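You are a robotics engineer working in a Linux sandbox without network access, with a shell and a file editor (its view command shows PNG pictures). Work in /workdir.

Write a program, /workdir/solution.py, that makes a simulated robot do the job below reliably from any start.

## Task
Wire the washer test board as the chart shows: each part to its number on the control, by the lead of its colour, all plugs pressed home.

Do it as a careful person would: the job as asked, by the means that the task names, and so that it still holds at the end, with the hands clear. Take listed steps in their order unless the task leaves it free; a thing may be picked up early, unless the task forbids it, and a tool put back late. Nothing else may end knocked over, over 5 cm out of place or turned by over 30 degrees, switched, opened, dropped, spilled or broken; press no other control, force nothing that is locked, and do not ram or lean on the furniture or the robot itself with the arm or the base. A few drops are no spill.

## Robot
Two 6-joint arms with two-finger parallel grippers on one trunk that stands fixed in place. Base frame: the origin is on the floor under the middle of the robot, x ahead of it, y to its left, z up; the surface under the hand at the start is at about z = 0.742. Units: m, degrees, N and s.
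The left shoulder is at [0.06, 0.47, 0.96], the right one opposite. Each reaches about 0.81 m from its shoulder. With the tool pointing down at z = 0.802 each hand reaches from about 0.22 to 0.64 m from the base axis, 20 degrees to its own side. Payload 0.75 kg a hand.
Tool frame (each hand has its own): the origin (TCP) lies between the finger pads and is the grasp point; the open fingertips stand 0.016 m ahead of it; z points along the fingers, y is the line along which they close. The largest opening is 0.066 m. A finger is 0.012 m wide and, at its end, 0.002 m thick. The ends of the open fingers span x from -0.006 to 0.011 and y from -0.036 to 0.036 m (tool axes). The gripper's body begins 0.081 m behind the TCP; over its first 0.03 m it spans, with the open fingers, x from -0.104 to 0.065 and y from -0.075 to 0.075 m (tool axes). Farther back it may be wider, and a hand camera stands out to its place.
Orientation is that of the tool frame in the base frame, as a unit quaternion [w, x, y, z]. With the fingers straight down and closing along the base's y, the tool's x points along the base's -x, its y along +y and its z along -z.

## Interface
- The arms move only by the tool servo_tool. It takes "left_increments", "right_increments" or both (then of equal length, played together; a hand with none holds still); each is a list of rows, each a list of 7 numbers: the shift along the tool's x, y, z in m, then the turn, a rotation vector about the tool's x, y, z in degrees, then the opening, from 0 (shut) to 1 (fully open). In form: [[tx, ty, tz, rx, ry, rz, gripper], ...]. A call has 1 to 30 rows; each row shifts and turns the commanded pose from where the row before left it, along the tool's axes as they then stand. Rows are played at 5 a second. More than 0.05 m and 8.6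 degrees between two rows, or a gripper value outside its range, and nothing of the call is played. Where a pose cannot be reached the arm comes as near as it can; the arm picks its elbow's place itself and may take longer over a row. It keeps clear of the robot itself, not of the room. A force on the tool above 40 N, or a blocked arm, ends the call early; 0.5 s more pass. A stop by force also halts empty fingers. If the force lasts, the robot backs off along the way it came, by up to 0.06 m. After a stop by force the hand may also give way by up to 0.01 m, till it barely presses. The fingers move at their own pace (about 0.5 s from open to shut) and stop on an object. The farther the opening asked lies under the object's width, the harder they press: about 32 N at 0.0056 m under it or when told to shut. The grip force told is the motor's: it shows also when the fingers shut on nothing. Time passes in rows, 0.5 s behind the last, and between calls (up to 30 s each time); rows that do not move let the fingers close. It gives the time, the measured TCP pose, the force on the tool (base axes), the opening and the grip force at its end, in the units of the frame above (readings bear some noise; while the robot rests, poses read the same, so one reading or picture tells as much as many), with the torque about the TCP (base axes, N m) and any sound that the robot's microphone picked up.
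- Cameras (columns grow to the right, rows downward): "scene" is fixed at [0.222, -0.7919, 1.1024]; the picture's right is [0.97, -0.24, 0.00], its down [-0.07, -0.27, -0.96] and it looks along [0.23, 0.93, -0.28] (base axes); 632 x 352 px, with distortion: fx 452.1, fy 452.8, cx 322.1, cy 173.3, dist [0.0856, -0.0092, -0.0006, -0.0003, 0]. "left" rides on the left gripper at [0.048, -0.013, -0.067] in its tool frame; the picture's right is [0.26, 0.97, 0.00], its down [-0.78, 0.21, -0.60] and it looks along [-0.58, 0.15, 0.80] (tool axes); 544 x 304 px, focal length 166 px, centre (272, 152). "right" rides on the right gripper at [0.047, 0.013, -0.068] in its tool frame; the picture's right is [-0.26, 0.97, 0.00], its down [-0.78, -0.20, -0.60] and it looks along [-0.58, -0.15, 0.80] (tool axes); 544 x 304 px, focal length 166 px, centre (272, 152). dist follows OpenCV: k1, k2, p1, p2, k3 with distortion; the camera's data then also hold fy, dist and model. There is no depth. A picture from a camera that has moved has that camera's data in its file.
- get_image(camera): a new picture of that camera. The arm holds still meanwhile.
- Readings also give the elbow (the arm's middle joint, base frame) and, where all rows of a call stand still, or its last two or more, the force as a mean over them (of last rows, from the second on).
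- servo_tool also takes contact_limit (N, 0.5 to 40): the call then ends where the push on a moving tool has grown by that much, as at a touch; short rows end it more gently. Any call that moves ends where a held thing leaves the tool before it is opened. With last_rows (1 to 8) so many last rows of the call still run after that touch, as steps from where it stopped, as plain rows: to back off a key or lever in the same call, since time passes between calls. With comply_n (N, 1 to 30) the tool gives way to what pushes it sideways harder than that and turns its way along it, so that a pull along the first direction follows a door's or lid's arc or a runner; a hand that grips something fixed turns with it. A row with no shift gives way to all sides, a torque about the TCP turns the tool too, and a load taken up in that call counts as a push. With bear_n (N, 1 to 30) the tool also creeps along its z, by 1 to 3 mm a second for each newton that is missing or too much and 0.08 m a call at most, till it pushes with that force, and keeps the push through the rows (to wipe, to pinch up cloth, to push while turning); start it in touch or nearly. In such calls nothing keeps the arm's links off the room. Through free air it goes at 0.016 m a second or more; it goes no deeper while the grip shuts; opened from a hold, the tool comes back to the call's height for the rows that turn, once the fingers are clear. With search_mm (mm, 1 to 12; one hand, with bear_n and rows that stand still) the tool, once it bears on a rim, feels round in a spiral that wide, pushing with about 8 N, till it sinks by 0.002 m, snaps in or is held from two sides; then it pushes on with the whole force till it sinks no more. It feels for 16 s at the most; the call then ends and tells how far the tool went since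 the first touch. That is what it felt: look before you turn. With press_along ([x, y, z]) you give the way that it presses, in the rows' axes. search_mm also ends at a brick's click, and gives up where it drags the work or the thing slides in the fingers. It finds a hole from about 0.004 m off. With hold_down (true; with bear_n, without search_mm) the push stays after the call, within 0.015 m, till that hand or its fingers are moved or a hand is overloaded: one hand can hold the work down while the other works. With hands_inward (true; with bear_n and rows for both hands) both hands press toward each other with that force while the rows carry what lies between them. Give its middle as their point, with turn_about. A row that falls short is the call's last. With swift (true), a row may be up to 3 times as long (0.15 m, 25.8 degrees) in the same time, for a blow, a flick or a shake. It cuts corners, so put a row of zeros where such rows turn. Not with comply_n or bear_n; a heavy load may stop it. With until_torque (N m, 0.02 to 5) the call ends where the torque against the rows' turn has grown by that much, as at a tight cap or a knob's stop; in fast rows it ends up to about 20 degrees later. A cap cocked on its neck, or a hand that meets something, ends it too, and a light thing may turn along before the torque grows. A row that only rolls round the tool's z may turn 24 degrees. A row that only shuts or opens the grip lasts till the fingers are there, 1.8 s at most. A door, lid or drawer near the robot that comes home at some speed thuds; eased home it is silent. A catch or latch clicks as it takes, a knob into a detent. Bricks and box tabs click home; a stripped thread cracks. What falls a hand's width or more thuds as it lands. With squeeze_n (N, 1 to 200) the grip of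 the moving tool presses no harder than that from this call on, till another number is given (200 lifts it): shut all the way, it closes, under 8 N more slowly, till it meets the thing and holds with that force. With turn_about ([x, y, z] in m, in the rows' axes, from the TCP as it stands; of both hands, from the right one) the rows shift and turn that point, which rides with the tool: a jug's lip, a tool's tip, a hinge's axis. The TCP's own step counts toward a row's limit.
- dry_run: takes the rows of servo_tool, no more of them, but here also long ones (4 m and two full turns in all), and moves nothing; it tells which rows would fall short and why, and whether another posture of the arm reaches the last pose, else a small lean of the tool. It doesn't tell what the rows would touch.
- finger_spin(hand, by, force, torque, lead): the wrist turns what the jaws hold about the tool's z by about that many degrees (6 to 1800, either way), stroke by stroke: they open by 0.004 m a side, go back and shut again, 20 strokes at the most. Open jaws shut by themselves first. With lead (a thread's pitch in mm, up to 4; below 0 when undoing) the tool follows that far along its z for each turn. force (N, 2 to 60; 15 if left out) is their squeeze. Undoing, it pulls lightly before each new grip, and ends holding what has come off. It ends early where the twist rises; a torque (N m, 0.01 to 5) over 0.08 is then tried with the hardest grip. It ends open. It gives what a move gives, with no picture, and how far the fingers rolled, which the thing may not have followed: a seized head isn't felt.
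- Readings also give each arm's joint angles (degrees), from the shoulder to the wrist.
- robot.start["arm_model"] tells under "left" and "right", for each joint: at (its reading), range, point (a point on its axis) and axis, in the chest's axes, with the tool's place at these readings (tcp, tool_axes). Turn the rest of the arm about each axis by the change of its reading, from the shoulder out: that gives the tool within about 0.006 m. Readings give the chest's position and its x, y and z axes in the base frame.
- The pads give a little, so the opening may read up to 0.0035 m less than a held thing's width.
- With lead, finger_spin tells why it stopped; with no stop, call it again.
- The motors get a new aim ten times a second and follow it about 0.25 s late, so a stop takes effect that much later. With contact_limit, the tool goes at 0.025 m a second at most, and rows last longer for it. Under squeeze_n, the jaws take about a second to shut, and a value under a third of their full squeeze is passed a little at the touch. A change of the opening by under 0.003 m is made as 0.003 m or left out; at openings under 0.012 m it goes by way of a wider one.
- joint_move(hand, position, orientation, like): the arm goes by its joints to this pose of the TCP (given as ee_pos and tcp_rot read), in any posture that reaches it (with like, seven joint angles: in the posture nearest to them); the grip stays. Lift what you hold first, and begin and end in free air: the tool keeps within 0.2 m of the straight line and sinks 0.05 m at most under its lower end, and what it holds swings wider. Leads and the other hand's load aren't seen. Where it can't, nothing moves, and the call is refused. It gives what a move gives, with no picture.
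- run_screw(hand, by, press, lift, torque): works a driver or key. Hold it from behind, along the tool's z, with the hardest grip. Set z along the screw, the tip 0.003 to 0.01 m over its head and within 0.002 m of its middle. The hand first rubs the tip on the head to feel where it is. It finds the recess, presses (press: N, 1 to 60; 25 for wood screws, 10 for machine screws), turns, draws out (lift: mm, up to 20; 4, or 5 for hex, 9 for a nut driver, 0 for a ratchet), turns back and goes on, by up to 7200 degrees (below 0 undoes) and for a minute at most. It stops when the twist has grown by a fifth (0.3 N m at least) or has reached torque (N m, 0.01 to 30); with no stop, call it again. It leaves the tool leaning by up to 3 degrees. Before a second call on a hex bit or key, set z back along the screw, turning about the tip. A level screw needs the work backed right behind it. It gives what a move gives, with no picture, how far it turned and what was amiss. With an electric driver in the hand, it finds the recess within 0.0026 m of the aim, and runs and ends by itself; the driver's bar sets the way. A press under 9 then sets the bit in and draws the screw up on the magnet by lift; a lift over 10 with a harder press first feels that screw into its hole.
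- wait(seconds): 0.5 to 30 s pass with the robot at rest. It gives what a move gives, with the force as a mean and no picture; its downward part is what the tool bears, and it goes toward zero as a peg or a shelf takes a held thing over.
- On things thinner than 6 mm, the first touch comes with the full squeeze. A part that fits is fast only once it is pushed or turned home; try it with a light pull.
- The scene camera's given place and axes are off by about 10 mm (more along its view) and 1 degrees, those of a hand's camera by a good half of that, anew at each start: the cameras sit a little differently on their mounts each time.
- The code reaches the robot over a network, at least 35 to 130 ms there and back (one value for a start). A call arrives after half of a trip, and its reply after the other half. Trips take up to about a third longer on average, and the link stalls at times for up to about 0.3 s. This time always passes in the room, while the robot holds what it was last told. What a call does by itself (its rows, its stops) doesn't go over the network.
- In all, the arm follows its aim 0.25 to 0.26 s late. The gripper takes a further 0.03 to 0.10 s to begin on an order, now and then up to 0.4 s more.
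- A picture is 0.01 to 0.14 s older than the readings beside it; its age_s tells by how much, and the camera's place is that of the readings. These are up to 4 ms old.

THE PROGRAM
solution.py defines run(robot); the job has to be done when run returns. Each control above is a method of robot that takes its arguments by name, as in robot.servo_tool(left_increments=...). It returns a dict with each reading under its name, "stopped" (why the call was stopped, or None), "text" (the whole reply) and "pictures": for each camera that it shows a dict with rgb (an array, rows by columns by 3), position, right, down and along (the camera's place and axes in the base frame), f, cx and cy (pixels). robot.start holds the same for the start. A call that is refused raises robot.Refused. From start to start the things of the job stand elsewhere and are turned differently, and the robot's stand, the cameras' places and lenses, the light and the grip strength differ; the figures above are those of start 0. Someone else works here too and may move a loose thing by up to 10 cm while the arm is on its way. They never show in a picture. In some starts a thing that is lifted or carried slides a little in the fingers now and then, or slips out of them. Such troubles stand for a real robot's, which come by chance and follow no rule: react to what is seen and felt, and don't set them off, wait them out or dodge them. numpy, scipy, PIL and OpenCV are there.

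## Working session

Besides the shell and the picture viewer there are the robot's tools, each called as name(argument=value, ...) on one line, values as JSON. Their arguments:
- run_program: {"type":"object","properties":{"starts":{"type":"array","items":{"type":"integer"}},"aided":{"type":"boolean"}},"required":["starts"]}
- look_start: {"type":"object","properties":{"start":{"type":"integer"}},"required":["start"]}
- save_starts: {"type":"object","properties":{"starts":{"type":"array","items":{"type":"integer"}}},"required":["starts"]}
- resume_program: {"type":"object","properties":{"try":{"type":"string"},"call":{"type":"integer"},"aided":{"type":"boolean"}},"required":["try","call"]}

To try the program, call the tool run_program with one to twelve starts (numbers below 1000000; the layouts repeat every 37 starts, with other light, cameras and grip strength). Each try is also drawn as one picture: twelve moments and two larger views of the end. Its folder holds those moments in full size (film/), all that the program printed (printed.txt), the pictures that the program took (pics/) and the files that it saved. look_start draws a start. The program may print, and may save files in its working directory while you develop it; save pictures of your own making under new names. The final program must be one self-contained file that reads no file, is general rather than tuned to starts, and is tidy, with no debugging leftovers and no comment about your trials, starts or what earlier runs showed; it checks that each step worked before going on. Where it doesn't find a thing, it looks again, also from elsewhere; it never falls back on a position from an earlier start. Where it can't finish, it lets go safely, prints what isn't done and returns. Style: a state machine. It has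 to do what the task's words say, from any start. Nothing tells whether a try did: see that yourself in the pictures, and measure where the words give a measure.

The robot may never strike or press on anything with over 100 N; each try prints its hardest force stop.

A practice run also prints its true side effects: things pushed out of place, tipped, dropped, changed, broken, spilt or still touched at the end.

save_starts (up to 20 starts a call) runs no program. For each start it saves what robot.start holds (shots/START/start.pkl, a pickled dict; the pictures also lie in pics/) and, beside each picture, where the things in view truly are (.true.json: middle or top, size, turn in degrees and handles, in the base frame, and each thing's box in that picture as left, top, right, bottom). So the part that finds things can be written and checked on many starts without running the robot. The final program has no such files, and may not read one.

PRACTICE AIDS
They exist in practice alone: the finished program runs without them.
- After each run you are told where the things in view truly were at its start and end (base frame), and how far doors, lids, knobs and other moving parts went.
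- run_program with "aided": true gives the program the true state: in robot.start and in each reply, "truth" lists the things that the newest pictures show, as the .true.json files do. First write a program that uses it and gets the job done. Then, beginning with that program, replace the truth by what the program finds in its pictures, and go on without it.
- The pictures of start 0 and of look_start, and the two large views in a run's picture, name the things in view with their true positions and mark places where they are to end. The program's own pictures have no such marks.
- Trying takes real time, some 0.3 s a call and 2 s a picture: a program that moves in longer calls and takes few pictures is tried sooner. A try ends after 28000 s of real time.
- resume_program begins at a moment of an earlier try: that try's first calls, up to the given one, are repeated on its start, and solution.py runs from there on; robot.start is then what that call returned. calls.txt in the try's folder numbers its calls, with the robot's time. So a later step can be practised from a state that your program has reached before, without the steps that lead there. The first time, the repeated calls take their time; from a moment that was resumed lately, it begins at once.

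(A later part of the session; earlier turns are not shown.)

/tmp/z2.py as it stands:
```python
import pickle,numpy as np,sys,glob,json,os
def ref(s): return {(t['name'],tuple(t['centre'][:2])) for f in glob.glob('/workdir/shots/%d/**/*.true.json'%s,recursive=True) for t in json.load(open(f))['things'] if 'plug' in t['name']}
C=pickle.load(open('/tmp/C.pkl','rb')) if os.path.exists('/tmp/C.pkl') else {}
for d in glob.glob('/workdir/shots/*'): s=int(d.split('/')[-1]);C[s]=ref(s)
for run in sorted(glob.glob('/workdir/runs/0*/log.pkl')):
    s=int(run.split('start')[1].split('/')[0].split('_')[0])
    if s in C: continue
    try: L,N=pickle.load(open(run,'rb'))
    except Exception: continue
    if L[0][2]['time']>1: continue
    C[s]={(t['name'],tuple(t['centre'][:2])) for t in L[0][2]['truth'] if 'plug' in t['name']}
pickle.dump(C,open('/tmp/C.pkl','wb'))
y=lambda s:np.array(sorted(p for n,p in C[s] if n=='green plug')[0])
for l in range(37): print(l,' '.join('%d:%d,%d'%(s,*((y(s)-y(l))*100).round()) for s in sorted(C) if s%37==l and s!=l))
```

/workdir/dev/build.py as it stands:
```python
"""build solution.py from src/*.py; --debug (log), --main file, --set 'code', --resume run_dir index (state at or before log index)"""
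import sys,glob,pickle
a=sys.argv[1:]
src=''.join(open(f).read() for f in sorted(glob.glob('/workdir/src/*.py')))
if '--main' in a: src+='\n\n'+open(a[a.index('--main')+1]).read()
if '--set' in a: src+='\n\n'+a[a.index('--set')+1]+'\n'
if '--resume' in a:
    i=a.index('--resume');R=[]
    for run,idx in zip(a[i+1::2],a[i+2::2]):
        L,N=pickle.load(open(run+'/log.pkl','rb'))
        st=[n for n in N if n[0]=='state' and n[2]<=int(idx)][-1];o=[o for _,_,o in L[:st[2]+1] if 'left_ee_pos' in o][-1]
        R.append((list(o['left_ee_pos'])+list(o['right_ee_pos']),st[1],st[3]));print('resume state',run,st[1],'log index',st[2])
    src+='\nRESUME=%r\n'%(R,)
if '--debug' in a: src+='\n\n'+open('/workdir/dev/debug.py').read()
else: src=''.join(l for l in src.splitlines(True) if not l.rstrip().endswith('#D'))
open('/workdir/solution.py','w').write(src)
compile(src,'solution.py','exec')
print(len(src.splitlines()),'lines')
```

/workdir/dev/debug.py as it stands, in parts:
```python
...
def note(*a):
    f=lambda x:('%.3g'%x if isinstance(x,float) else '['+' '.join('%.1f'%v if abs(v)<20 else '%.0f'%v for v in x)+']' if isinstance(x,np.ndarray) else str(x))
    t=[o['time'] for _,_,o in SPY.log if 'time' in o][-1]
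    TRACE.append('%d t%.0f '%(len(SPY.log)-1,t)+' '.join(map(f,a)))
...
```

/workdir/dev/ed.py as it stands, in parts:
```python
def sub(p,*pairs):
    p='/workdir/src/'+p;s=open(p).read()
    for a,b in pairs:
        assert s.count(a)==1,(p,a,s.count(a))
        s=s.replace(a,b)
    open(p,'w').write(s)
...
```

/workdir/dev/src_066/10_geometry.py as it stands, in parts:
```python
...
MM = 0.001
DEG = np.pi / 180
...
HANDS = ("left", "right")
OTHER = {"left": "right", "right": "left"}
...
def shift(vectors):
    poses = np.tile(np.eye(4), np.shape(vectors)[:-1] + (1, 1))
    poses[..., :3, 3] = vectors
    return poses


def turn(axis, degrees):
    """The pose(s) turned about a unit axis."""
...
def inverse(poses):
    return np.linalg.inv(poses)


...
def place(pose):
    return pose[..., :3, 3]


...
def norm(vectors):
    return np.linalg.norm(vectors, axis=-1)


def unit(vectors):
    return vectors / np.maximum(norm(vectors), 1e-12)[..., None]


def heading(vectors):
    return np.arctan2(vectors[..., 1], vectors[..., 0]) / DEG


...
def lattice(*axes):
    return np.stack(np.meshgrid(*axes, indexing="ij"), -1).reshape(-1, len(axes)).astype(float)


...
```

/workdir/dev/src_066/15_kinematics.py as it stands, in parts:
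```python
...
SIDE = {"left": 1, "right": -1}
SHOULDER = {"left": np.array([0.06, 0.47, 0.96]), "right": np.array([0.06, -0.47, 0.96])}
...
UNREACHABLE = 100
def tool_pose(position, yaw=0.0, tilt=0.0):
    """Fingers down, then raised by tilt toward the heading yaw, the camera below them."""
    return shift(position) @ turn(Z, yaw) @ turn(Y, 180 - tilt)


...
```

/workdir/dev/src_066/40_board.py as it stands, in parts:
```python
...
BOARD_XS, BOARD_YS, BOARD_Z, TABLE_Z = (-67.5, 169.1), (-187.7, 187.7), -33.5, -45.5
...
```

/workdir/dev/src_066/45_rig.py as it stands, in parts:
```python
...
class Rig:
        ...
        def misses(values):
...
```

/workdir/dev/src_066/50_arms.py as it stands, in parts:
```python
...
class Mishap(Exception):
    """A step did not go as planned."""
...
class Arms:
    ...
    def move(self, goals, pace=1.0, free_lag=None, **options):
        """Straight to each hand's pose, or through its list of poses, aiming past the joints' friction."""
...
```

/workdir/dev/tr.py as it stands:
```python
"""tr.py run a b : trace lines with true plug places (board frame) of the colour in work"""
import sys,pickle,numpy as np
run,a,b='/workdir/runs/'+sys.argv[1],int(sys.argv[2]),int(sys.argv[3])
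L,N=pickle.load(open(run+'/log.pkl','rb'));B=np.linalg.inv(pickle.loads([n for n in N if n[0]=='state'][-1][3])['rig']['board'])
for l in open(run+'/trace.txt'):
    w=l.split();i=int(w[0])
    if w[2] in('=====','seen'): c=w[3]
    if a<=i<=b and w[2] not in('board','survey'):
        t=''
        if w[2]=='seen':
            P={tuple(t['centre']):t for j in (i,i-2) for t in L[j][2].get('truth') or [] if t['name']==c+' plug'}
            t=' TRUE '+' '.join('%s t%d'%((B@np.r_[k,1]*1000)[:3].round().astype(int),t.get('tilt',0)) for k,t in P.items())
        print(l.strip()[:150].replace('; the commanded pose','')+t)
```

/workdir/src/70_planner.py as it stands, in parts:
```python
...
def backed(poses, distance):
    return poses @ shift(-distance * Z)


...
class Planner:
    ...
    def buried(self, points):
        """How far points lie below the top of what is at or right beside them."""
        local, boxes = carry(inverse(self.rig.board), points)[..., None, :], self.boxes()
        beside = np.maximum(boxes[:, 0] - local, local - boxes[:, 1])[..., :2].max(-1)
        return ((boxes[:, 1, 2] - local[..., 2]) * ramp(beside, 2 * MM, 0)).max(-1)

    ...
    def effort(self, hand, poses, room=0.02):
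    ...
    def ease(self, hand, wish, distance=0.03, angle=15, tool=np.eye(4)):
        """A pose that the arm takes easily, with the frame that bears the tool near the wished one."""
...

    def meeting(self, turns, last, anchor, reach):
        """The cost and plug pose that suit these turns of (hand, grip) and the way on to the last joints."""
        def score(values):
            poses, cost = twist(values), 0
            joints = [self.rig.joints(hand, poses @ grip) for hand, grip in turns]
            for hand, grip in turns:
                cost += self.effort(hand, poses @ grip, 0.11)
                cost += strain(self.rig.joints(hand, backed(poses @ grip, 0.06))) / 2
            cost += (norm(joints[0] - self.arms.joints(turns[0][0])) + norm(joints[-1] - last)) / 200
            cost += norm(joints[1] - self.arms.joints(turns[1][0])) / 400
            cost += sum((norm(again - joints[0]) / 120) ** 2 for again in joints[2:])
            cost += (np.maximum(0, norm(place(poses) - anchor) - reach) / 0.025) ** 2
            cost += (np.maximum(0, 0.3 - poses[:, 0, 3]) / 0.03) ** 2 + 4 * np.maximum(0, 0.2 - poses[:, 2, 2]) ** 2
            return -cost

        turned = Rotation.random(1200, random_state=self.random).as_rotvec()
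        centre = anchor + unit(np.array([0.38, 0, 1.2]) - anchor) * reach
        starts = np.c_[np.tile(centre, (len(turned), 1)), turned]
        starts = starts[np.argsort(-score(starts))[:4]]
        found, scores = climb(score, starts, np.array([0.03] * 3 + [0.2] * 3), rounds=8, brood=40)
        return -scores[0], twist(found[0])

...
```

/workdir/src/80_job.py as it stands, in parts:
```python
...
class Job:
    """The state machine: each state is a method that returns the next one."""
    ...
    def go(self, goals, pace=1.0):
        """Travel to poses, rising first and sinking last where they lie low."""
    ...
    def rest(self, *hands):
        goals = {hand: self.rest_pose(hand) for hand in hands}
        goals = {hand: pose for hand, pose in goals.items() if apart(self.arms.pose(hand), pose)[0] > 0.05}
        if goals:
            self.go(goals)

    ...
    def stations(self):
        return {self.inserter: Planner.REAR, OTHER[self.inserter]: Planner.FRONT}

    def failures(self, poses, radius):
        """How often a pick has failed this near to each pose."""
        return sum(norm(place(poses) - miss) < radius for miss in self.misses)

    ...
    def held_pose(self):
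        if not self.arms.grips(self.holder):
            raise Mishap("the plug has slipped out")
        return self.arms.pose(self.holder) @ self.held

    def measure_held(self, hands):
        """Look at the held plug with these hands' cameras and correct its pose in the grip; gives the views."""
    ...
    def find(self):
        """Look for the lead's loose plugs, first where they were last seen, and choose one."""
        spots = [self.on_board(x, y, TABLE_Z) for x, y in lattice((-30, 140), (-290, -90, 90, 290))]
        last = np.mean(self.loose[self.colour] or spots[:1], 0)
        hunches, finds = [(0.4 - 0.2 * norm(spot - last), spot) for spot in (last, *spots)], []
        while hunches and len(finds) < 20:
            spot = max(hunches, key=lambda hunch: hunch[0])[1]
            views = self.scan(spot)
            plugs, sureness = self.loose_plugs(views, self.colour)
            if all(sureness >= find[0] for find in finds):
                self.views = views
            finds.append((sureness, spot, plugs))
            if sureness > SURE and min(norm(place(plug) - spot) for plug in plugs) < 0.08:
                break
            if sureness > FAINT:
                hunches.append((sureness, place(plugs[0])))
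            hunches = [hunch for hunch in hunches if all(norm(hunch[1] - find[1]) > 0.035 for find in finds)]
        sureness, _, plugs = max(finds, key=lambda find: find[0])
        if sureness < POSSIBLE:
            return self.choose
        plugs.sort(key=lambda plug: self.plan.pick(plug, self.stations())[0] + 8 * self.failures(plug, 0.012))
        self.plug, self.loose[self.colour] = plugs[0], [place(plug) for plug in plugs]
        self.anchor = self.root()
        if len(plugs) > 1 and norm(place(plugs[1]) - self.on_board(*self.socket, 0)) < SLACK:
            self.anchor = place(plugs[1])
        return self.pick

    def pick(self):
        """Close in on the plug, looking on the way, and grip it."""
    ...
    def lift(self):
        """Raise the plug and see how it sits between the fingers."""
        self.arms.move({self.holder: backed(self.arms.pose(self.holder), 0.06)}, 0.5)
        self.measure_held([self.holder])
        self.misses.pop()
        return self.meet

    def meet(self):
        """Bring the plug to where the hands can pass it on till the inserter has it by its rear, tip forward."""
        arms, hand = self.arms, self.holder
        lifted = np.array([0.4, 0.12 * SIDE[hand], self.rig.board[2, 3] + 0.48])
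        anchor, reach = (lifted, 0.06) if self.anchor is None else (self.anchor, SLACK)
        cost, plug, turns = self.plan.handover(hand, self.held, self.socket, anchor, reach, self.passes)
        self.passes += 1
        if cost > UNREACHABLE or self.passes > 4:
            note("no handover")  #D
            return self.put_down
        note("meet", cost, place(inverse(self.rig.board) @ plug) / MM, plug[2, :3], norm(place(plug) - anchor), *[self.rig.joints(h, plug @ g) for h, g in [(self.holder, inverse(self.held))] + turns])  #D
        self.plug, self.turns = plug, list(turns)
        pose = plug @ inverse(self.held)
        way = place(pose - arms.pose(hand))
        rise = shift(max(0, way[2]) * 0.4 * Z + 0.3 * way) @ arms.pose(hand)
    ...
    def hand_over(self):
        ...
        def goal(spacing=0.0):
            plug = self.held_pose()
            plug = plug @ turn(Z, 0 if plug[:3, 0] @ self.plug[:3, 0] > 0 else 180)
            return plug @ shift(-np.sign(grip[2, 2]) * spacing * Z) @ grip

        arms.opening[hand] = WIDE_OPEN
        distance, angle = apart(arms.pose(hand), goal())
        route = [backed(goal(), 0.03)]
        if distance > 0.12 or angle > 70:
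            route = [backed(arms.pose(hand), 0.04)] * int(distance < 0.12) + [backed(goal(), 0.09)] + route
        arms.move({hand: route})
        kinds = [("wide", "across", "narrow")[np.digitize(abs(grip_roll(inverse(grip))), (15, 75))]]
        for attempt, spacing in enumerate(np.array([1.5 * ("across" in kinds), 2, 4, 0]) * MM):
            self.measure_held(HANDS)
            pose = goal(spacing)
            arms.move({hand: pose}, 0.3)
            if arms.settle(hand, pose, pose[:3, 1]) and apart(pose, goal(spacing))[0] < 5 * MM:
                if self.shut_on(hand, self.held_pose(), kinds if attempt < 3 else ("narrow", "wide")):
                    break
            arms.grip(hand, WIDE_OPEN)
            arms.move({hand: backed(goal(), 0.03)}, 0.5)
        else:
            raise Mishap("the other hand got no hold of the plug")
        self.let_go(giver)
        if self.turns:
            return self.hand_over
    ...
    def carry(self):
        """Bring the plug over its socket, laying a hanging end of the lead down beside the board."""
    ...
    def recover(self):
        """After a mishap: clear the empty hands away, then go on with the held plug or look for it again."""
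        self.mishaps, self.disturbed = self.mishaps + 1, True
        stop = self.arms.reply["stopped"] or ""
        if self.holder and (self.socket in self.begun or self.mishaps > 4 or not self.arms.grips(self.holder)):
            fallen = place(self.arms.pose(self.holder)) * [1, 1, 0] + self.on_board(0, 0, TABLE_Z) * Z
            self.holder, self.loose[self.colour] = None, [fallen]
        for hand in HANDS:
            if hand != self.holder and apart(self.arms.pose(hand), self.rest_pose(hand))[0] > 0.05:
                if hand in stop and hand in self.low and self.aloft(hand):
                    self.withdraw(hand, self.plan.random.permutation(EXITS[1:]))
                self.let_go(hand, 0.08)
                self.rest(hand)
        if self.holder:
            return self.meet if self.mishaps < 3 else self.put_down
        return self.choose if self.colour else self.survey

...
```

save_starts(starts=[320,321,322,323,324,325,326,327,328,329,330,331,332,333,334,335,336,337,338,339])

```text
shots/320: start.pkl, pics/000_scene.true.json, pics/000_right.true.json, pics/000_left.true.json
shots/321: start.pkl, pics/000_scene.true.json, pics/000_right.true.json, pics/000_left.true.json
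shots/322: start.pkl, pics/000_scene.true.json, pics/000_right.true.json, pics/000_left.true.json
shots/323: start.pkl, pics/000_scene.true.json, pics/000_right.true.json, pics/000_left.true.json
shots/324: start.pkl, pics/000_scene.true.json, pics/000_right.true.json, pics/000_left.true.json
shots/325: start.pkl, pics/000_scene.true.json, pics/000_right.true.json, pics/000_left.true.json
shots/326: start.pkl, pics/000_scene.true.json, pics/000_right.true.json, pics/000_left.true.json
shots/327: start.pkl, pics/000_scene.true.json, pics/000_right.true.json, pics/000_left.true.json
shots/328: start.pkl, pics/000_scene.true.json, pics/000_right.true.json, pics/000_left.true.json
shots/329: start.pkl, pics/000_scene.true.json, pics/000_right.true.json, pics/000_left.true.json
shots/330: start.pkl, pics/000_scene.true.json, pics/000_right.true.json, pics/000_left.true.json
shots/331: start.pkl, pics/000_scene.true.json, pics/000_right.true.json, pics/000_left.true.json
shots/332: start.pkl, pics/000_scene.true.json, pics/000_right.true.json, pics/000_left.true.json
shots/333: start.pkl, pics/000_scene.true.json, pics/000_right.true.json, pics/000_left.true.json
shots/334: start.pkl, pics/000_scene.true.json, pics/000_right.true.json, pics/000_left.true.json
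shots/335: start.pkl, pics/000_scene.true.json, pics/000_right.true.json, pics/000_left.true.json
shots/336: start.pkl, pics/000_scene.true.json, pics/000_right.true.json, pics/000_left.true.json
shots/337: start.pkl, pics/000_scene.true.json, pics/000_right.true.json, pics/000_left.true.json
shots/338: start.pkl, pics/000_scene.true.json, pics/000_right.true.json, pics/000_left.true.json
shots/339: start.pkl, pics/000_scene.true.json, pics/000_right.true.json, pics/000_left.true.json
```

save_starts(starts=[340,341,342,343,344,345,346,347,348,349,350,351,352,353,354,355,356,357,358,359])

```text
shots/340: start.pkl, pics/000_scene.true.json, pics/000_right.true.json, pics/000_left.true.json
shots/341: start.pkl, pics/000_scene.true.json, pics/000_right.true.json, pics/000_left.true.json
shots/342: start.pkl, pics/000_scene.true.json, pics/000_right.true.json, pics/000_left.true.json
shots/343: start.pkl, pics/000_scene.true.json, pics/000_right.true.json, pics/000_left.true.json
shots/344: start.pkl, pics/000_scene.true.json, pics/000_right.true.json, pics/000_left.true.json
shots/345: start.pkl, pics/000_scene.true.json, pics/000_right.true.json, pics/000_left.true.json
shots/346: start.pkl, pics/000_scene.true.json, pics/000_right.true.json, pics/000_left.true.json
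shots/347: start.pkl, pics/000_scene.true.json, pics/000_right.true.json, pics/000_left.true.json
shots/348: start.pkl, pics/000_scene.true.json, pics/000_right.true.json, pics/000_left.true.json
shots/349: start.pkl, pics/000_scene.true.json, pics/000_right.true.json, pics/000_left.true.json
shots/350: start.pkl, pics/000_scene.true.json, pics/000_right.true.json, pics/000_left.true.json
shots/351: start.pkl, pics/000_scene.true.json, pics/000_right.true.json, pics/000_left.true.json
shots/352: start.pkl, pics/000_scene.true.json, pics/000_right.true.json, pics/000_left.true.json
shots/353: start.pkl, pics/000_scene.true.json, pics/000_right.true.json, pics/000_left.true.json
shots/354: start.pkl, pics/000_scene.true.json, pics/000_right.true.json, pics/000_left.true.json
shots/355: start.pkl, pics/000_scene.true.json, pics/000_right.true.json, pics/000_left.true.json
shots/356: start.pkl, pics/000_scene.true.json, pics/000_right.true.json, pics/000_left.true.json
shots/357: start.pkl, pics/000_scene.true.json, pics/000_right.true.json, pics/000_left.true.json
shots/358: start.pkl, pics/000_scene.true.json, pics/000_right.true.json, pics/000_left.true.json
shots/359: start.pkl, pics/000_scene.true.json, pics/000_right.true.json, pics/000_left.true.json
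```

save_starts(starts=[360,361,362,363,364,365,366,367,368,369,370,371,372,373,374,375,376,377,378,379])

```text
shots/360: start.pkl, pics/000_scene.true.json, pics/000_right.true.json, pics/000_left.true.json
shots/361: start.pkl, pics/000_scene.true.json, pics/000_right.true.json, pics/000_left.true.json
shots/362: start.pkl, pics/000_scene.true.json, pics/000_right.true.json, pics/000_left.true.json
shots/363: start.pkl, pics/000_scene.true.json, pics/000_right.true.json, pics/000_left.true.json
shots/364: start.pkl, pics/000_scene.true.json, pics/000_right.true.json, pics/000_left.true.json
shots/365: start.pkl, pics/000_scene.true.json, pics/000_right.true.json, pics/000_left.true.json
shots/366: start.pkl, pics/000_scene.true.json, pics/000_right.true.json, pics/000_left.true.json
shots/367: start.pkl, pics/000_scene.true.json, pics/000_right.true.json, pics/000_left.true.json
shots/368: start.pkl, pics/000_scene.true.json, pics/000_right.true.json, pics/000_left.true.json
shots/369: start.pkl, pics/000_scene.true.json, pics/000_right.true.json, pics/000_left.true.json
shots/370: start.pkl, pics/000_scene.true.json, pics/000_right.true.json, pics/000_left.true.json
shots/371: start.pkl, pics/000_scene.true.json, pics/000_right.true.json, pics/000_left.true.json
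shots/372: start.pkl, pics/000_scene.true.json, pics/000_right.true.json, pics/000_left.true.json
shots/373: start.pkl, pics/000_scene.true.json, pics/000_right.true.json, pics/000_left.true.json
shots/374: start.pkl, pics/000_scene.true.json, pics/000_right.true.json, pics/000_left.true.json
shots/375: start.pkl, pics/000_scene.true.json, pics/000_right.true.json, pics/000_left.true.json
shots/376: start.pkl, pics/000_scene.true.json, pics/000_right.true.json, pics/000_left.true.json
shots/377: start.pkl, pics/000_scene.true.json, pics/000_right.true.json, pics/000_left.true.json
shots/378: start.pkl, pics/000_scene.true.json, pics/000_right.true.json, pics/000_left.true.json
shots/379: start.pkl, pics/000_scene.true.json, pics/000_right.true.json, pics/000_left.true.json
```

```bash
cd /workdir; python3 /tmp/z2.py >/dev/null; cat > /tmp/z3.py <<'EOF'
import pickle,numpy as np
C=pickle.load(open('/tmp/C.pkl','rb'))
S=np.array([[.06,.47],[.06,-.47]])
y=lambda s:np.array(sorted(p for n,p in C[s] if n=='green plug')[0])
far=lambda s:max(np.linalg.norm(np.array(p)-S,axis=1).min() for n,p in C[s])
near=lambda s:min(p[0] for n,p in C[s])
print(len(C))
print('offset',' '.join('%d(%d):%d,%d'%(s,s%37,*((y(s)-y(s%37))*100).round()) for s in sorted(C) if s>=300 and np.abs(y(s)-y(s%37)).max()>.02))
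print('far',' '.join('%d(%d):%.3f'%(s,s%37,far(s)) for s in sorted(C,key=far)[::-1][:30]))
print('near',' '.join('%d(%d):%.3f'%(s,s%37,near(s)) for s in sorted(C,key=near)[:24]))
EOF
python3 /tmp/z3.py
```

```text
224
offset 307(11):5,0 308(12):-10,-1 312(16):4,5 324(28):10,0 340(7):5,0 341(8):-10,5 344(11):5,0 345(12):-10,-1 346(13):10,4 349(16):-10,-6 356(23):6,-4 357(24):5,0 363(30):15,4 372(2):10,10 377(7):5,0 378(8):-10,5
far 274(15):0.731 355(22):0.696 318(22):0.696 207(22):0.696 133(22):0.696 96(22):0.696 22(22):0.696 59(22):0.696 317(21):0.696 354(21):0.696 206(21):0.696 132(21):0.696 58(21):0.696 21(21):0.696 363(30):0.693 360(27):0.689 323(27):0.689 212(27):0.689 138(27):0.689 101(27):0.689 64(27):0.689 27(27):0.689 115(4):0.670 350(17):0.669 313(17):0.669 202(17):0.669 165(17):0.669 128(17):0.669 91(17):0.669 17(17):0.669
near 52(15):0.183 15(15):0.183 163(15):0.183 311(15):0.183 41(4):0.188 4(4):0.188 152(4):0.188 189(4):0.188 374(4):0.188 162(14):0.191 11(11):0.201 159(11):0.201 49(12):0.202 160(12):0.202 271(12):0.202 308(12):0.202 345(12):0.202 164(16):0.208 275(16):0.208 349(16):0.208 24(24):0.209 246(24):0.209 320(24):0.209 319(23):0.219
```

```bash
cd /workdir; cat src/45_rig.py | head -40; cat > /tmp/g.py <<'EOF'
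import glob,re,numpy as np
out={'green':[],'black':[],'blue':[]};piv=[]
for f in sorted(glob.glob('/workdir/runs/06[0456]_*/trace.txt')+glob.glob('/workdir/runs/051_*/trace.txt')):
    s=f.split('start')[1].split('/')[0];seen={};got=set()
    for l in open(f):
        w=l.split()
        if w[2]=='=====': c=w[3];sock=w[4]+w[5];seen.setdefault(c,sock)
        if w[2]=='pick':
            p=[int(float(v)) for v in re.findall(r'\[([^\]]*)\]',l)[0].split()]
            if c in out and sock!=seen[c] and c not in got: got.add(c);out[c].append((p[0],p[1],s))
        if w[2]=='held' and w[4]=='right' and float(w[5])>.33 and abs(float(w[-1]))>16: piv.append('%s:%s %s %s %s'%(s,w[0],c,'2nd' if sock!=seen[c] else '1st',w[-1]))
for c in out: print(c,' '.join('%d,%d(%s)'%r for r in sorted(out[c])[:22]))
print(piv)
EOF
python3 /tmp/g.py
```

```text
# ---------------------------------------------------------------- calibration

class Rig:
    """The arms' true geometry and the board's place, as all pictures of the board so far tell them."""

    # For each arm: offsets of the joints' readings, of its foot and of its tool.
    SPREAD = np.array([[1.5, 0.7, 0.7, 3, 2, 2.5], [3 * MM] * 3 + [DEG] * 3, [MM] * 3 + [0.5 * DEG] * 3])

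    def __init__(self):
        self.errors = {hand: np.zeros((3, 6)) for hand in HANDS}
        self.sightings = {hand: [] for hand in HANDS}
        self.mount = {}
        self.board = None

    def foot(self, hand):
        return shift(SHOULDER[hand]) @ twist(self.errors[hand][1]) @ shift(-SHOULDER[hand])

    def tool(self, hand, joints):
        """The tool's true pose at these readings."""
        return self.foot(hand) @ forward(hand, joints + self.errors[hand][0]) @ twist(self.errors[hand][2])

    def joints(self, hand, poses):
        """The readings at which the tool truly has these poses."""
        plain = inverse(self.foot(hand)) @ poses @ inverse(twist(self.errors[hand][2]))
        return solve(hand, plain) - self.errors[hand][0]

    def learn(self, view, rough=None, doubt=1.0):
        """Calibrate by a view if it shows the board well; tells whether it did."""
        seen, fit = fit_board(view, inverse(view.pose) @ self.board if rough is None else rough, doubt)
        if fit.share < 0.5 or fit.met < 40:
            return False
        covariance = 4 * inverse(fit.information + np.eye(6)) + np.diag([0.4 * MM] * 3 + [0.1 * DEG] * 3) ** 2
        self.sightings[view.hand].append((view.joints, seen, np.linalg.cholesky(inverse(covariance)).T))
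        if self.board is None:
            self.board = view.pose @ seen
        self.adjust()
        return True

green -13,-273(157) -12,-260(202) -10,-279(268) -8,-242(224) -5,-234(263) -4,-314(282) -3,-311(245) -3,-283(165) -3,-246(261) -2,-237(189) 8,-278(291) 10,-272(250) 16,-325(206) 21,-196(212) 23,-267(248) 23,-261(285) 24,-344(222) 24,-344(259) 27,-263(273) 31,-299(186) 31,-258(162) 33,-194(156)
black -37,-244(285) -35,-242(248) -18,-250(220) -17,-202(162) -16,-200(284) -13,-405(225) -13,-378(222) -11,-285(206) -10,-301(266) -9,-203(212) -5,-198(274) -2,-351(207) -2,-346(157) -1,-267(247) 1,-217(265) 3,-274(224) 3,-255(165) 3,-215(191) 4,-249(202) 4,-224(205) 5,-342(218) 6,-384(198)
blue -9,206(218) -8,207(293) 3,259(295) 25,208(207) 51,222(259) 55,220(222) 61,-218(225) 83,-203(220) 84,-267(166) 88,-223(205) 92,-253(265) 92,-202(186) 93,-251(191) 93,-221(245) 93,-202(260) 97,-253(160) 100,-336(274) 104,-273(272) 112,-245(246) 113,-260(262) 113,-246(271) 113,-224(290)
['157:642 red 1st 42.3', '165:431 red 1st 29.7', '192:332 black 2nd -22.6', '192:337 black 2nd -18.5', '192:345 black 2nd -34.6', '192:350 black 2nd 25', '192:360 black 2nd 60.2', '192:371 black 2nd 49.1', '192:376 black 2nd -314', '202:494 red 2nd 21.7', '250:498 yellow 1st 19.5', '282:66 green 1st 38.8', '282:123 green 2nd 18.4', '291:151 green 2nd -17.6', '291:162 green 2nd -19.5', '271:280 black 1st -26.7', '271:285 black 1st -22.9', '275:129 green 2nd 44.6', '275:273 green 2nd 36.2', '275:874 green 2nd 34.8', '275:1037 green 2nd 44.5', '275:1119 green 2nd 42.3']
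```

```bash
cd /workdir; python3 dev/tr.py 066_start275 100 175 | cut -c1-200; python3 dev/tr.py 060_start192 315 380 | cut -c1-160; cat dev/pic.py; cat dev/zoom.py
```

```text
100 t199 STOP stopped in row 1 (right hand): the force on the tool changed by as much as was asked now lies on the row's line, as 
100 t199 pressed 9 search False [-1.0 -0.0 5.2 -0.7 -1.7 -1.8] [-2.1 -1.2 4.4]
101 t199 held right 0.488 47.3 [5.2 16.9] 25.7 moved -0.0384 [0.4 -0.8] -0.0896
102 t203 pressed 12 True [-0.6 -0.1 9.3 -0.1 -0.1 -0.4] [2.5 1.2 11.6]
103 t206 pressed 18 True [-1.0 -0.1 9.7 0.0 -0.3 -0.5] [-4.7 -3.2 27]
106 t209 seat (0, -72) 0.385 0.654
108 t218 ===== green (134.7, -104) right
114 t225 seen green [64 -283 -32 65] [61 -276 -29 19.6] [68 -297 -10.7 28] [49 -284 7.7 19.8] [66 -309 9.1 16.8] TRUE [  2 -65  13] t1 [  68 -276  -31] t73
116 t230 pick right 0.689 2.74 [63 -283 -32] [-28 -48 -15.1] [-52 -43 -90]
118 t231 pick right 0.689 2.58 [63 -283 -32] [-28 -48 -14.3] [-52 -43 -90]
121 t235 straddle 0 [0.9 0.4 0.2]
122 t236 shut right 10.8 [7.8 0.5 13.4] 60 -80.1
124 t237 held right 0.606 59.3 [8.4 13.7] 56.4 moved 89.6 [0.6 0.3] -3.62
124 t237 meet 3.24 [26 -0.5 217] [0.1 -1.0 0.0] 0.202 [42 6.3 100 36 47 116] [44 36 84 98 64 -36] [26 29 100 96 88 136]
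129 t253 held left right 0.688 147 [11.0 11.3] 101 moved -90 [2.6 -2.4] 44.6
130 t260 blocked [17.5 11.3 -11.0]
134 t262 held left right 0.542 114 [10.4 11.3] 105 moved -89.9 [-0.7 0.0] 3.73
140 t270 shut left 16.8 [0.8 -1.4 23] 165 0.159
142 t273 STOP stopped in row 4 (right hand): the arm was blocked (hand on the other arm) is now the measured one
142 t273 MISHAP hand_over stopped in row 4 (right hand): the arm was blocked (hand on the other arm) is now the measured one
145 t277 STOP stopped in row 3 (right hand): the force on the tool passed its limit at 40 N (the readings are from after the stop) (hand on the other 
145 t277 MISHAP recover stopped in row 3 (right hand): the force on the tool passed its limit at 40 N (the readings are from after the stop) (hand on 
151 t288 ===== green (134.7, -104) right
157 t296 seen green [-21 -146 8.3 29] [-86 9.1 -39 52] [12.4 -46 -9.8 32] [15.1 -47 -25 32] [20 -33 -30 31] TRUE [  2 -66  13] t2 [-85  12 -35] t86
163 t305 seen green [-86 6.3 -30 44] [4.1 -51 -29 22] [4.0 -53 -27 27] [21 -79 -28 31] [55 -84 -30 30] TRUE [  2 -66  13] t2 [-85  12 -35] t86
169 t313 seen green [-21 -143 7.1 28] [-20 -140 6.2 37] TRUE [  2 -66  13] t2 [-85  12 -35] t86
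318 t558 seen black [89 -250 -37 77] [89 -246 -39 43] [89 -249 -35 32] [-1.0 -257 -44 21] [90 -249 -44 30] TRUE [  90 -252  -36] t69 [   3 -145   12] t0
320 t562 pick right 0.794 2.52 [89 -250 -36] [54 -1.9 -19.4] [-4.6 -105 -3.5]
322 t564 pick right 0.757 2.51 [89 -250 -36] [54 -1.3 -19.3] [0.0 -105 0.0]
325 t567 straddle 0 [0.7 0.2 0.1]
326 t568 shut right 16.9 [-5.3 0.2 15.6] 105 -0.0834
328 t570 held right 0.714 90.6 [-6.0 16.5] 107 moved 0.205 [-0.8 0.9] 1.94
328 t570 meet 2.2 [6.6 -79 218] [-0.1 1.0 0.1] 0.2 [29 25 107 100 82 -37] [43 43 76 99 75 -22]
332 t579 held left right 0.492 110 [-10.7 9.3] 84.4 moved 0.128 [-4.7 -7.1] -22.6
333 t585 blocked [-1.7 4.8 52]
337 t587 held left right 0.514 90.7 [-9.0 3.3] 65.8 moved 0.225 [1.8 -6.0] -18.5
338 t588 STOP out of reach
338 t588 MISHAP hand_over a pose was out of reach
341 t595 meet 2.02 [-44 -74 218] [0.1 1.0 -0.0] 0.205 [35 24 104 90 85 -39] [45 43 73 92 84 -28]
345 t600 held left right 0.494 107 [-2.9 -5.2] 31.3 moved 0.685 [6.1 -8.5] -34.6
346 t606 blocked [-36 36 53]
350 t608 held left right 0.517 66.2 [-8.3 -3.5] 56.3 moved 0.207 [-5.4 1.7] 25
351 t613 blocked [-2.1 1.4 11.5]
355 t615 held left right 0.518 114 [-8.6 -3.3] 55.7 moved 0.408 [-0.4 0.2] -0.611
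356 t617 blocked [-1.4 1.1 8.8]
360 t619 held left right 0.477 79.4 [-11.5 15.7] 116 moved 0.391 [-2.9 19.1] 60.2
364 t629 MISHAP hand_over the other hand got no hold of the plug
367 t636 meet 1.66 [33 -82 219] [-0.1 1.0 0.1] 0.201 [28 26 108 104 81 -35] [42 44 73 99 72 -16.4]
371 t642 held left right 0.548 85.8 [-3.5 33] 165 moved -0.0055 [8.0 16.9] 49.1
372 t648 blocked [-12.1 -2.3 0.9]
376 t650 held left right 0.685 120 [10.9 25] -149 moved -0.26 [14.4 -7.2] -314
379 t668 blocked [-9.6 -0.3 2.9]
"""pic.py out cols scale crop run:idx ... : raw pictures by log index (last picture at or before idx)"""
exec(open('/workdir/dev/load.py').read())
out,cols,s,crop=sys.argv[1],int(sys.argv[2]),float(sys.argv[3]),[int(v) for v in sys.argv[4].split(',')];ims=[];C={}
for a in sys.argv[5:]:
    if ':' in a: run,a=a.split(':')
    if run not in C: C={run:pickle.load(open(f'runs/{run}/log.pkl','rb'))[0]}
    L=C[run];i=int(a)
    while not L[i][2].get('pictures'): i-=1
    c,p=list(L[i][2]['pictures'].items())[-1];im=cv2.imdecode(p['rgb'],1)[crop[1]:crop[3],crop[0]:crop[2],::-1]
    im=((im/255)**.7*255).astype(np.uint8)
    ims.append(label(cv2.resize(im,None,fx=s,fy=s,interpolation=cv2.INTER_CUBIC),f'{run[9:]}:{i} {c[0]}'))
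mont(ims,out,cols)
"""zoom.py run out cols half scale X,Y,Z idx... : crops round a board-frame point"""
exec(open('/workdir/dev/load.py').read())
run,out,cols,half,s=sys.argv[1],sys.argv[2],int(sys.argv[3]),float(sys.argv[4]),int(sys.argv[5]);P=np.array(eval(sys.argv[6]))*MM
L,N=pickle.load(open(f'runs/{run}/log.pkl','rb'));rig=Rig();vars(rig).update(pickle.loads([n for n in N if n[0]=='state'][-1][3])['rig']);ims=[]
for i,c,p,last,tr in log_pics(L):
    if str(i) in sys.argv[7:]:
        p['rgb']=cv2.imdecode(p['rgb'],1);v=log_view(c,p,last);v.pose=rig.tool(c,v.joints)@rig.mount[c];W=carry(rig.board,P[None]);px=v.pixels(W)[0]
        h=half*MM*v.focal/carry(inverse(v.pose),W)[0,2];M=np.array([[s/2/h,0,s/2-px[0]*s/2/h],[0,s/2/h,s/2-px[1]*s/2/h]])
        ims.append(label(cv2.warpAffine(((p['rgb'][...,::-1]/255)**.6*255).astype(np.uint8),M,(s,s),flags=cv2.INTER_CUBIC),f'{i} {c[0]}'))
mont(ims,out,cols)
```

```bash
cd /workdir; cat > /tmp/e.py <<'EOF'
exec(open('/workdir/dev/ed.py').read())
sub('70_planner.py',('''    def meeting(self,''','''    def stroke(self, plug, stations):
        """The cost, hand and end poses of a stroke over the table that draws a plug, or its lead, to a better place."""
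        hand = min(HANDS, key=lambda hand: norm(place(plug) - SHOULDER[hand]))
        outward, board = heading(place(plug) - SHOULDER[hand]), self.rig.board
        behind, tilt = lattice((0, 0.035, 0.055), np.arange(0, 43, 3)).T
        spots = carry(inverse(board) @ plug, -np.outer(behind, Z))
        spots = carry(board, spots * [1, 1, 0] + (TABLE_Z - 2) * MM * Z)
        options = []
        for way in turn(Z, outward + np.arange(105, 256, 25))[:, :3, 0]:
            tips = spots + np.linspace(-0.02, 0.08, 6)[:, None, None] * way
            poses = backed(tool_pose(tips[[0, -2]], outward, tilt), 0.016)
            costs = (self.effort(hand, poses).max(0) / 4 + 70 * behind + self.pick(shift(0.06 * way) @ plug, stations)[0]
                     + UNREACHABLE * (self.buried(tips).max(0) > 5 * MM))
            options.append((costs.min(), hand, poses[:, costs.argmin()]))
        return min(options, key=lambda option: option[0])

    def meeting(self,'''))
sub('80_job.py',('''        return self.pick

    def pick(self):''','''        return self.rake

    def rake(self):
        """If the plug lies badly for picking, draw it over the table with the fingertips."""
        trouble = self.plan.pick(self.plug, self.stations())[0] * (1 + self.failures(self.plug, 0.03))
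        if trouble < 10:
            return self.pick
        cost, hand, (start, end) = self.plan.stroke(self.plug, self.stations())
        note("rake", trouble, cost, hand, *(place(inverse(self.rig.board) @ backed(p, -0.016)) / MM for p in (start, end)))  #D
        if cost > min(trouble - 4, 25):
            return self.pick
        self.rest(OTHER[hand])
        self.arms.opening[hand] = 8 * MM
        self.go({hand: shift(0.03 * Z) @ start})
        self.arms.move({hand: start}, 0.3)
        self.arms.move({hand: end}, 0.15)
        self.arms.move({hand: shift(0.04 * Z) @ end}, 0.4)
        self.loose[self.colour] = [place(end)]
        return self.choose

    def pick(self):'''),
('''        self.misses.pop()
        return self.meet
''','''        self.misses.pop()
        return self.draw_out if self.tries[self.socket] > 1 else self.meet

    def draw_out(self):
        """Stretch a lead that is plugged in out to the side and raise it so, which frees it from under the parts."""
        hand, root = self.holder, self.root()
        outward = self.rig.board[:3, :3] @ [-0.1, SIDE[hand], 0]
        if root is not None and (root - place(self.rig.board)) @ outward > 0.06:
            wishes = (tool_pose(root + length * unit(outward + rise * Z), -70 * SIDE[hand])
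                      for length, rise in ((0.17, 0.3), (0.275, 0), (0.275, 0.5), (0.26, 1.2)))
            first, *others = (self.plan.ease(hand, wish, 0.005, 30) for wish in wishes)
            note("draw out")  #D
            self.go({hand: first}, 0.6)
            self.arms.move({hand: others}, 0.4)
            self.measure_held([hand])
        return self.meet
'''),
('''            self.measure_held(HANDS)
            pose = goal(spacing)
''','''            self.measure_held(HANDS)
            if self.held_pose()[:3, 2] @ self.plug[:3, 2] < np.cos(22 * DEG):
                raise Mishap("the plug has turned between the fingers")
            pose = goal(spacing)
'''),
("return self.meet if self.mishaps < 3 else self.put_down","return self.draw_out if self.mishaps < 3 else self.put_down"))
EOF
python3 /tmp/e.py
cat > /tmp/set.txt <<'EOF'
_ch=Job.choose
def _c(s):
    if s.socket in s.seated or sum(s.tries.values())>=globals().setdefault('T0',sum(s.tries.values()))+3: return None
    return _ch(s)
Job.choose=_c;_c.__name__='choose';Job.report=lambda s:None;Job.carry=lambda s:None
EOF
python3 dev/build.py --debug --set "$(cat /tmp/set.txt)" --resume runs/066_start274 560 runs/066_start275 124 runs/060_start192 328
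```

```text
resume state runs/066_start274 find log index 560
resume state runs/066_start275 meet log index 124
resume state runs/060_start192 meet log index 328
1783 lines
```

resume_program(try="066_start274", call=560, aided=true)

```text
start 274: the program ran to its end; ended at 1056 s after 45 calls; force stops 0; side effects: yellow lead a is still touched; picture: runs/073_start274/film.png
truly, at the start (base frame, m): yellow lead middle [0.738, 0.284, 0.751]; yellow plug middle [0.685, 0.192, 0.754], turned 163.0 degrees; yellow plug middle [0.731, 0.179, 0.754], turned 163.0 degrees; red lead middle [0.473, -0.423, 0.751]; red plug middle [0.411, -0.337, 0.754], turned 23.0 degrees; red plug middle [0.456, -0.319, 0.754], turned 23.0 degrees; blue lead middle [0.377, 0.276, 0.751]; blue plug middle [0.343, 0.175, 0.754], turned 175.0 degrees; blue plug middle [0.391, 0.171, 0.754], turned 175.0 degrees; green lead middle [0.73, -0.385, 0.751]; green plug middle [0.642, -0.326, 0.754], turned 43.0 degrees; green plug middle [0.677, -0.293, 0.754], turned 43.0 degrees; black lead middle [0.464, 0.326, 0.751]; black plug middle [0.48, 0.221, 0.754], turned -159.0 degrees; black plug middle [0.524, 0.238, 0.754], turned -159.0 degrees
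truly, at the end (base frame, m): yellow lead middle [0.425, 0.135, 1.077]; yellow plug middle [0.402, 0.085, 1.234], turned 165.0 degrees; yellow plug middle [0.445, 0.142, 0.893], turned 0.0 degrees; red lead middle [0.571, 0.057, 0.823]; red plug middle [0.609, 0.059, 0.806], turned -83.0 degrees; red plug middle [0.479, 0.012, 0.805], turned -85.0 degrees; blue lead middle [0.555, -0.09, 0.812]; blue plug middle [0.626, -0.096, 0.805], turned -84.0 degrees; blue plug middle [0.487, -0.059, 0.805], turned -84.0 degrees; green lead middle [0.584, -0.165, 0.808]; green plug middle [0.495, -0.131, 0.805], turned 96.0 degrees; green plug middle [0.632, -0.148, 0.806], turned 97.0 degrees; black lead middle [0.566, -0.12, 0.83]; black plug middle [0.503, -0.203, 0.805], turned -83.0 degrees; black plug middle [0.62, -0.045, 0.805], turned -85.0 degrees
real 87 s, cpu 10 s, pics 15, rss 196 MB
```

resume_program(try="066_start275", call=124, aided=true)

```text
start 275: the program ran to its end; ended at 309 s after 32 calls; force stops 0; side effects: green lead b is still touched; green lead is still touched; picture: runs/074_start275/film.png
truly, at the start (base frame, m): yellow lead middle [0.411, 0.27, 0.742]; yellow plug middle [0.422, 0.165, 0.745], turned -161.0 degrees; yellow plug middle [0.467, 0.18, 0.745], turned -161.0 degrees; red lead middle [0.337, -0.456, 0.742]; red plug middle [0.29, -0.362, 0.745], turned 13.0 degrees; red plug middle [0.336, -0.351, 0.745], turned 13.0 degrees; blue lead middle [0.259, 0.307, 0.742]; blue plug middle [0.208, 0.214, 0.745], turned 165.0 degrees; blue plug middle [0.254, 0.201, 0.745], turned 165.0 degrees; green lead middle [0.509, -0.402, 0.742]; green plug middle [0.458, -0.309, 0.745], turned 15.0 degrees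; green plug middle [0.504, -0.297, 0.745], turned 15.0 degrees; black lead middle [0.333, 0.298, 0.742]; black plug middle [0.303, 0.196, 0.745], turned 176.0 degrees; black plug middle [0.351, 0.193, 0.745], turned 176.0 degrees; wiring chart middle [0.698, -0.174, 0.872], turned -68.0 degrees
truly, at the end (base frame, m): yellow lead middle [0.411, 0.27, 0.742]; yellow plug middle [0.422, 0.165, 0.745], turned -161.0 degrees; yellow plug middle [0.467, 0.18, 0.745], turned -161.0 degrees; red lead middle [0.337, -0.456, 0.742]; red plug middle [0.29, -0.362, 0.745], turned 13.0 degrees; red plug middle [0.336, -0.351, 0.745], turned 13.0 degrees; blue lead middle [0.259, 0.307, 0.742]; blue plug middle [0.208, 0.214, 0.745], turned 165.0 degrees; blue plug middle [0.254, 0.201, 0.745], turned 165.0 degrees; green lead middle [0.338, -0.196, 0.898]; green plug middle [0.339, -0.145, 0.797], turned 96.0 degrees; green plug middle [0.373, -0.108, 1.011], turned 70.0 degrees; black lead middle [0.333, 0.298, 0.742]; black plug middle [0.303, 0.196, 0.745], turned 176.0 degrees; black plug middle [0.351, 0.193, 0.745], turned 176.0 degrees; wiring chart middle [0.698, -0.174, 0.872], turned -68.0 degrees
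In hand_over: the plug has turned between the fingers
real 129 s, cpu 7 s, pics 9, rss 134 MB
```

resume_program(try="060_start192", call=328, aided=true)

```text
start 192: the program ran to its end; ended at 622 s after 25 calls; force stops 0; side effects: black lead a is still touched; picture: runs/075_start192/film.png
truly, at the start (base frame, m): yellow lead middle [0.514, 0.393, 0.749]; yellow plug middle [0.491, 0.29, 0.752], turned -179.0 degrees; yellow plug middle [0.539, 0.29, 0.752], turned -179.0 degrees; red lead middle [0.303, -0.344, 0.749]; red plug middle [0.242, -0.257, 0.752], turned 22.0 degrees; red plug middle [0.286, -0.239, 0.752], turned 22.0 degrees; blue lead middle [0.251, 0.363, 0.749]; blue plug middle [0.228, 0.259, 0.752], turned -179.0 degrees; blue plug middle [0.276, 0.26, 0.752], turned -179.0 degrees; green lead middle [0.454, -0.323, 0.749]; green plug middle [0.431, -0.22, 0.752], turned -1.0 degrees; green plug middle [0.479, -0.22, 0.752], turned -1.0 degrees; black lead middle [0.376, 0.395, 0.749]; black plug middle [0.375, 0.289, 0.752], turned -168.0 degrees; black plug middle [0.422, 0.299, 0.752], turned -168.0 degrees; wiring chart middle [0.7, -0.021, 0.878], turned -82.0 degrees
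truly, at the end (base frame, m): yellow lead middle [0.514, 0.393, 0.749]; yellow plug middle [0.491, 0.29, 0.752], turned -179.0 degrees; yellow plug middle [0.539, 0.29, 0.752], turned -179.0 degrees; red lead middle [0.303, -0.344, 0.749]; red plug middle [0.242, -0.257, 0.752], turned 22.0 degrees; red plug middle [0.286, -0.239, 0.752], turned 22.0 degrees; blue lead middle [0.425, 0.012, 0.814]; blue plug middle [0.48, -0.041, 0.803], turned -93.0 degrees; blue plug middle [0.348, 0.018, 0.803], turned -93.0 degrees; green lead middle [0.449, -0.093, 0.822]; green plug middle [0.345, -0.054, 0.803], turned 87.0 degrees; green plug middle [0.477, -0.093, 0.803], turned -93.0 degrees; black lead middle [0.355, -0.06, 0.882]; black plug middle [0.43, -0.041, 0.977], turned -3.0 degrees; black plug middle [0.341, -0.126, 0.805], turned -93.0 degrees; wiring chart middle [0.7, -0.021, 0.878], turned -82.0 degrees
In hand_over: the plug has turned between the fingers
real 84 s, cpu 3 s, pics 7, rss 141 MB
```

```bash
cd /workdir; ls runs | tail -10; grep -c "def rake\|def draw_out" src/80_job.py; for r in 073_start274 074_start275 075_start192; do echo $r; cut -c1-170 runs/$r/trace.txt; done
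```

```text
066_start269
066_start271
066_start272
066_start273
066_start274
066_start275
067_start14
073_start274
074_start275
075_start192
2
073_start274
6 t991 seen yellow [225 228 -41 73] [269 210 -41 70] [265 214 -36 63] [224 230 -39 37] [271 212 -37 47]
6 t991 rake 13.1 3.42 left [245 226 -47] [165 234 -47]
10 t1005 ===== yellow (0, 144) left
16 t1012 seen yellow [140 246 -42 73] [141 246 -41 42] [265 211 -37 59] [142 248 -41 32] [270 209 -42 46]
18 t1019 pick left 0.731 1.08 [140 247 -41] [57 -3.5 -1.1] [7.9 -90 7.9]
20 t1020 pick left 0.732 1.06 [140 247 -40] [57 -3.4 -2.3] [7.9 -90 7.9]
22 t1024 straddle 0 [0.6 -0.9 -0.1]
23 t1025 shut left 17.6 [8.3 -0.2 13.9] 90 -9.86
25 t1026 held left 0.568 82.7 [8.3 15.6] 95.2 moved -0.35 [0.0 1.7] 5.28
25 t1026 meet 2.96 [-64 149 440] [0.6 -0.7 0.3] 0.0601 [50 5.2 62 -7.1 66 118] [44 24 69 113 47 26] [26 16.1 73 85 79 49]
29 t1035 held left right 0.591 140 [8.7 14.1] 93 moved -0.703 [0.4 -1.6] -2.21
33 t1040 shut right 17.1 [-4.6 -1.0 19.6] 135 -0.0191
38 t1046 held left right 0.693 124 [-4.7 22] 135 moved -0.624 [-0.1 2.2] 0.237
40 t1049 shut left 16.9 [5.4 0.4 14.9] 29.9 0.169
44 t1051 held left right 0.719 140 [6.6 14.9] 29 moved -0.575 [1.2 0.0] -0.844
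074_start275
0 t237 meet 3.24 [26 3.4 216] [0.2 -1.0 0.0] 0.202 [43 6.1 100 35 45 117] [43 36 85 98 64 -39] [27 29 99 95 87 135]
5 t253 held left right 0.695 149 [10.6 12.4] 98.2 moved -89.7 [2.2 -1.3] 41.8
5 t253 MISHAP hand_over the plug has turned between the fingers
8 t260 draw out
12 t274 held right 0.563 67.9 [10.2 13.0] 97.4 moved -89.9 [-0.4 0.6] -0.874
12 t274 meet 5.44 [39 -38 229] [0.1 -0.9 0.4] 0.206 [45 9.5 86 9.0 67 145] [48 52 72 127 78 37] [22 34 105 108 101 118]
16 t287 held left right 0.681 149 [10.5 12.1] 98.9 moved -89.9 [0.3 -0.9] 1.51
19 t291 shut left 10.8 [-4.3 1.2 19.1] 135 89.9
24 t298 held left right 0.595 110 [-4.7 19.9] 134 moved -89.7 [-0.4 0.8] -1.14
27 t302 shut right 16.8 [4.5 0.7 14.4] 24.9 0.217
31 t304 held left right 0.652 116 [5.2 14.7] 24.5 moved 0.226 [0.6 0.4] -0.419
075_start192
0 t570 meet 2.2 [-0.6 -73 221] [-0.1 1.0 0.1] 0.203 [31 25 107 100 82 -37] [43 40 80 100 75 -25]
4 t579 held left right 0.621 148 [13.0 25] -142 moved 0.33 [19.1 8.3] -249
4 t579 MISHAP hand_over the plug has turned between the fingers
7 t587 draw out
10 t597 held right 0.65 82.1 [8.9 28] -156 moved -0.38 [-4.1 3.3] -14.7
10 t597 meet 1.88 [79 -50 187] [-0.9 -0.3 0.2] 0.199 [32 23 90 66 57 100] [39 36 78 80 56 91]
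15 t610 held left right 0.743 162 [7.6 27] -163 moved -0.47 [-1.3 -1.0] -7.02
20 t615 shut left 16.9 [5.5 0.4 14.7] 29.7 -0.183
24 t617 held left right 0.654 130 [5.8 14.8] 30 moved 0.313 [0.2 0.2] 0.278
```

```bash
cd /workdir; cp -r src dev/src_076; mkdir -p old; mv runs/066_start267 old/; python3 dev/build.py --debug
```

```text
1774 lines
```

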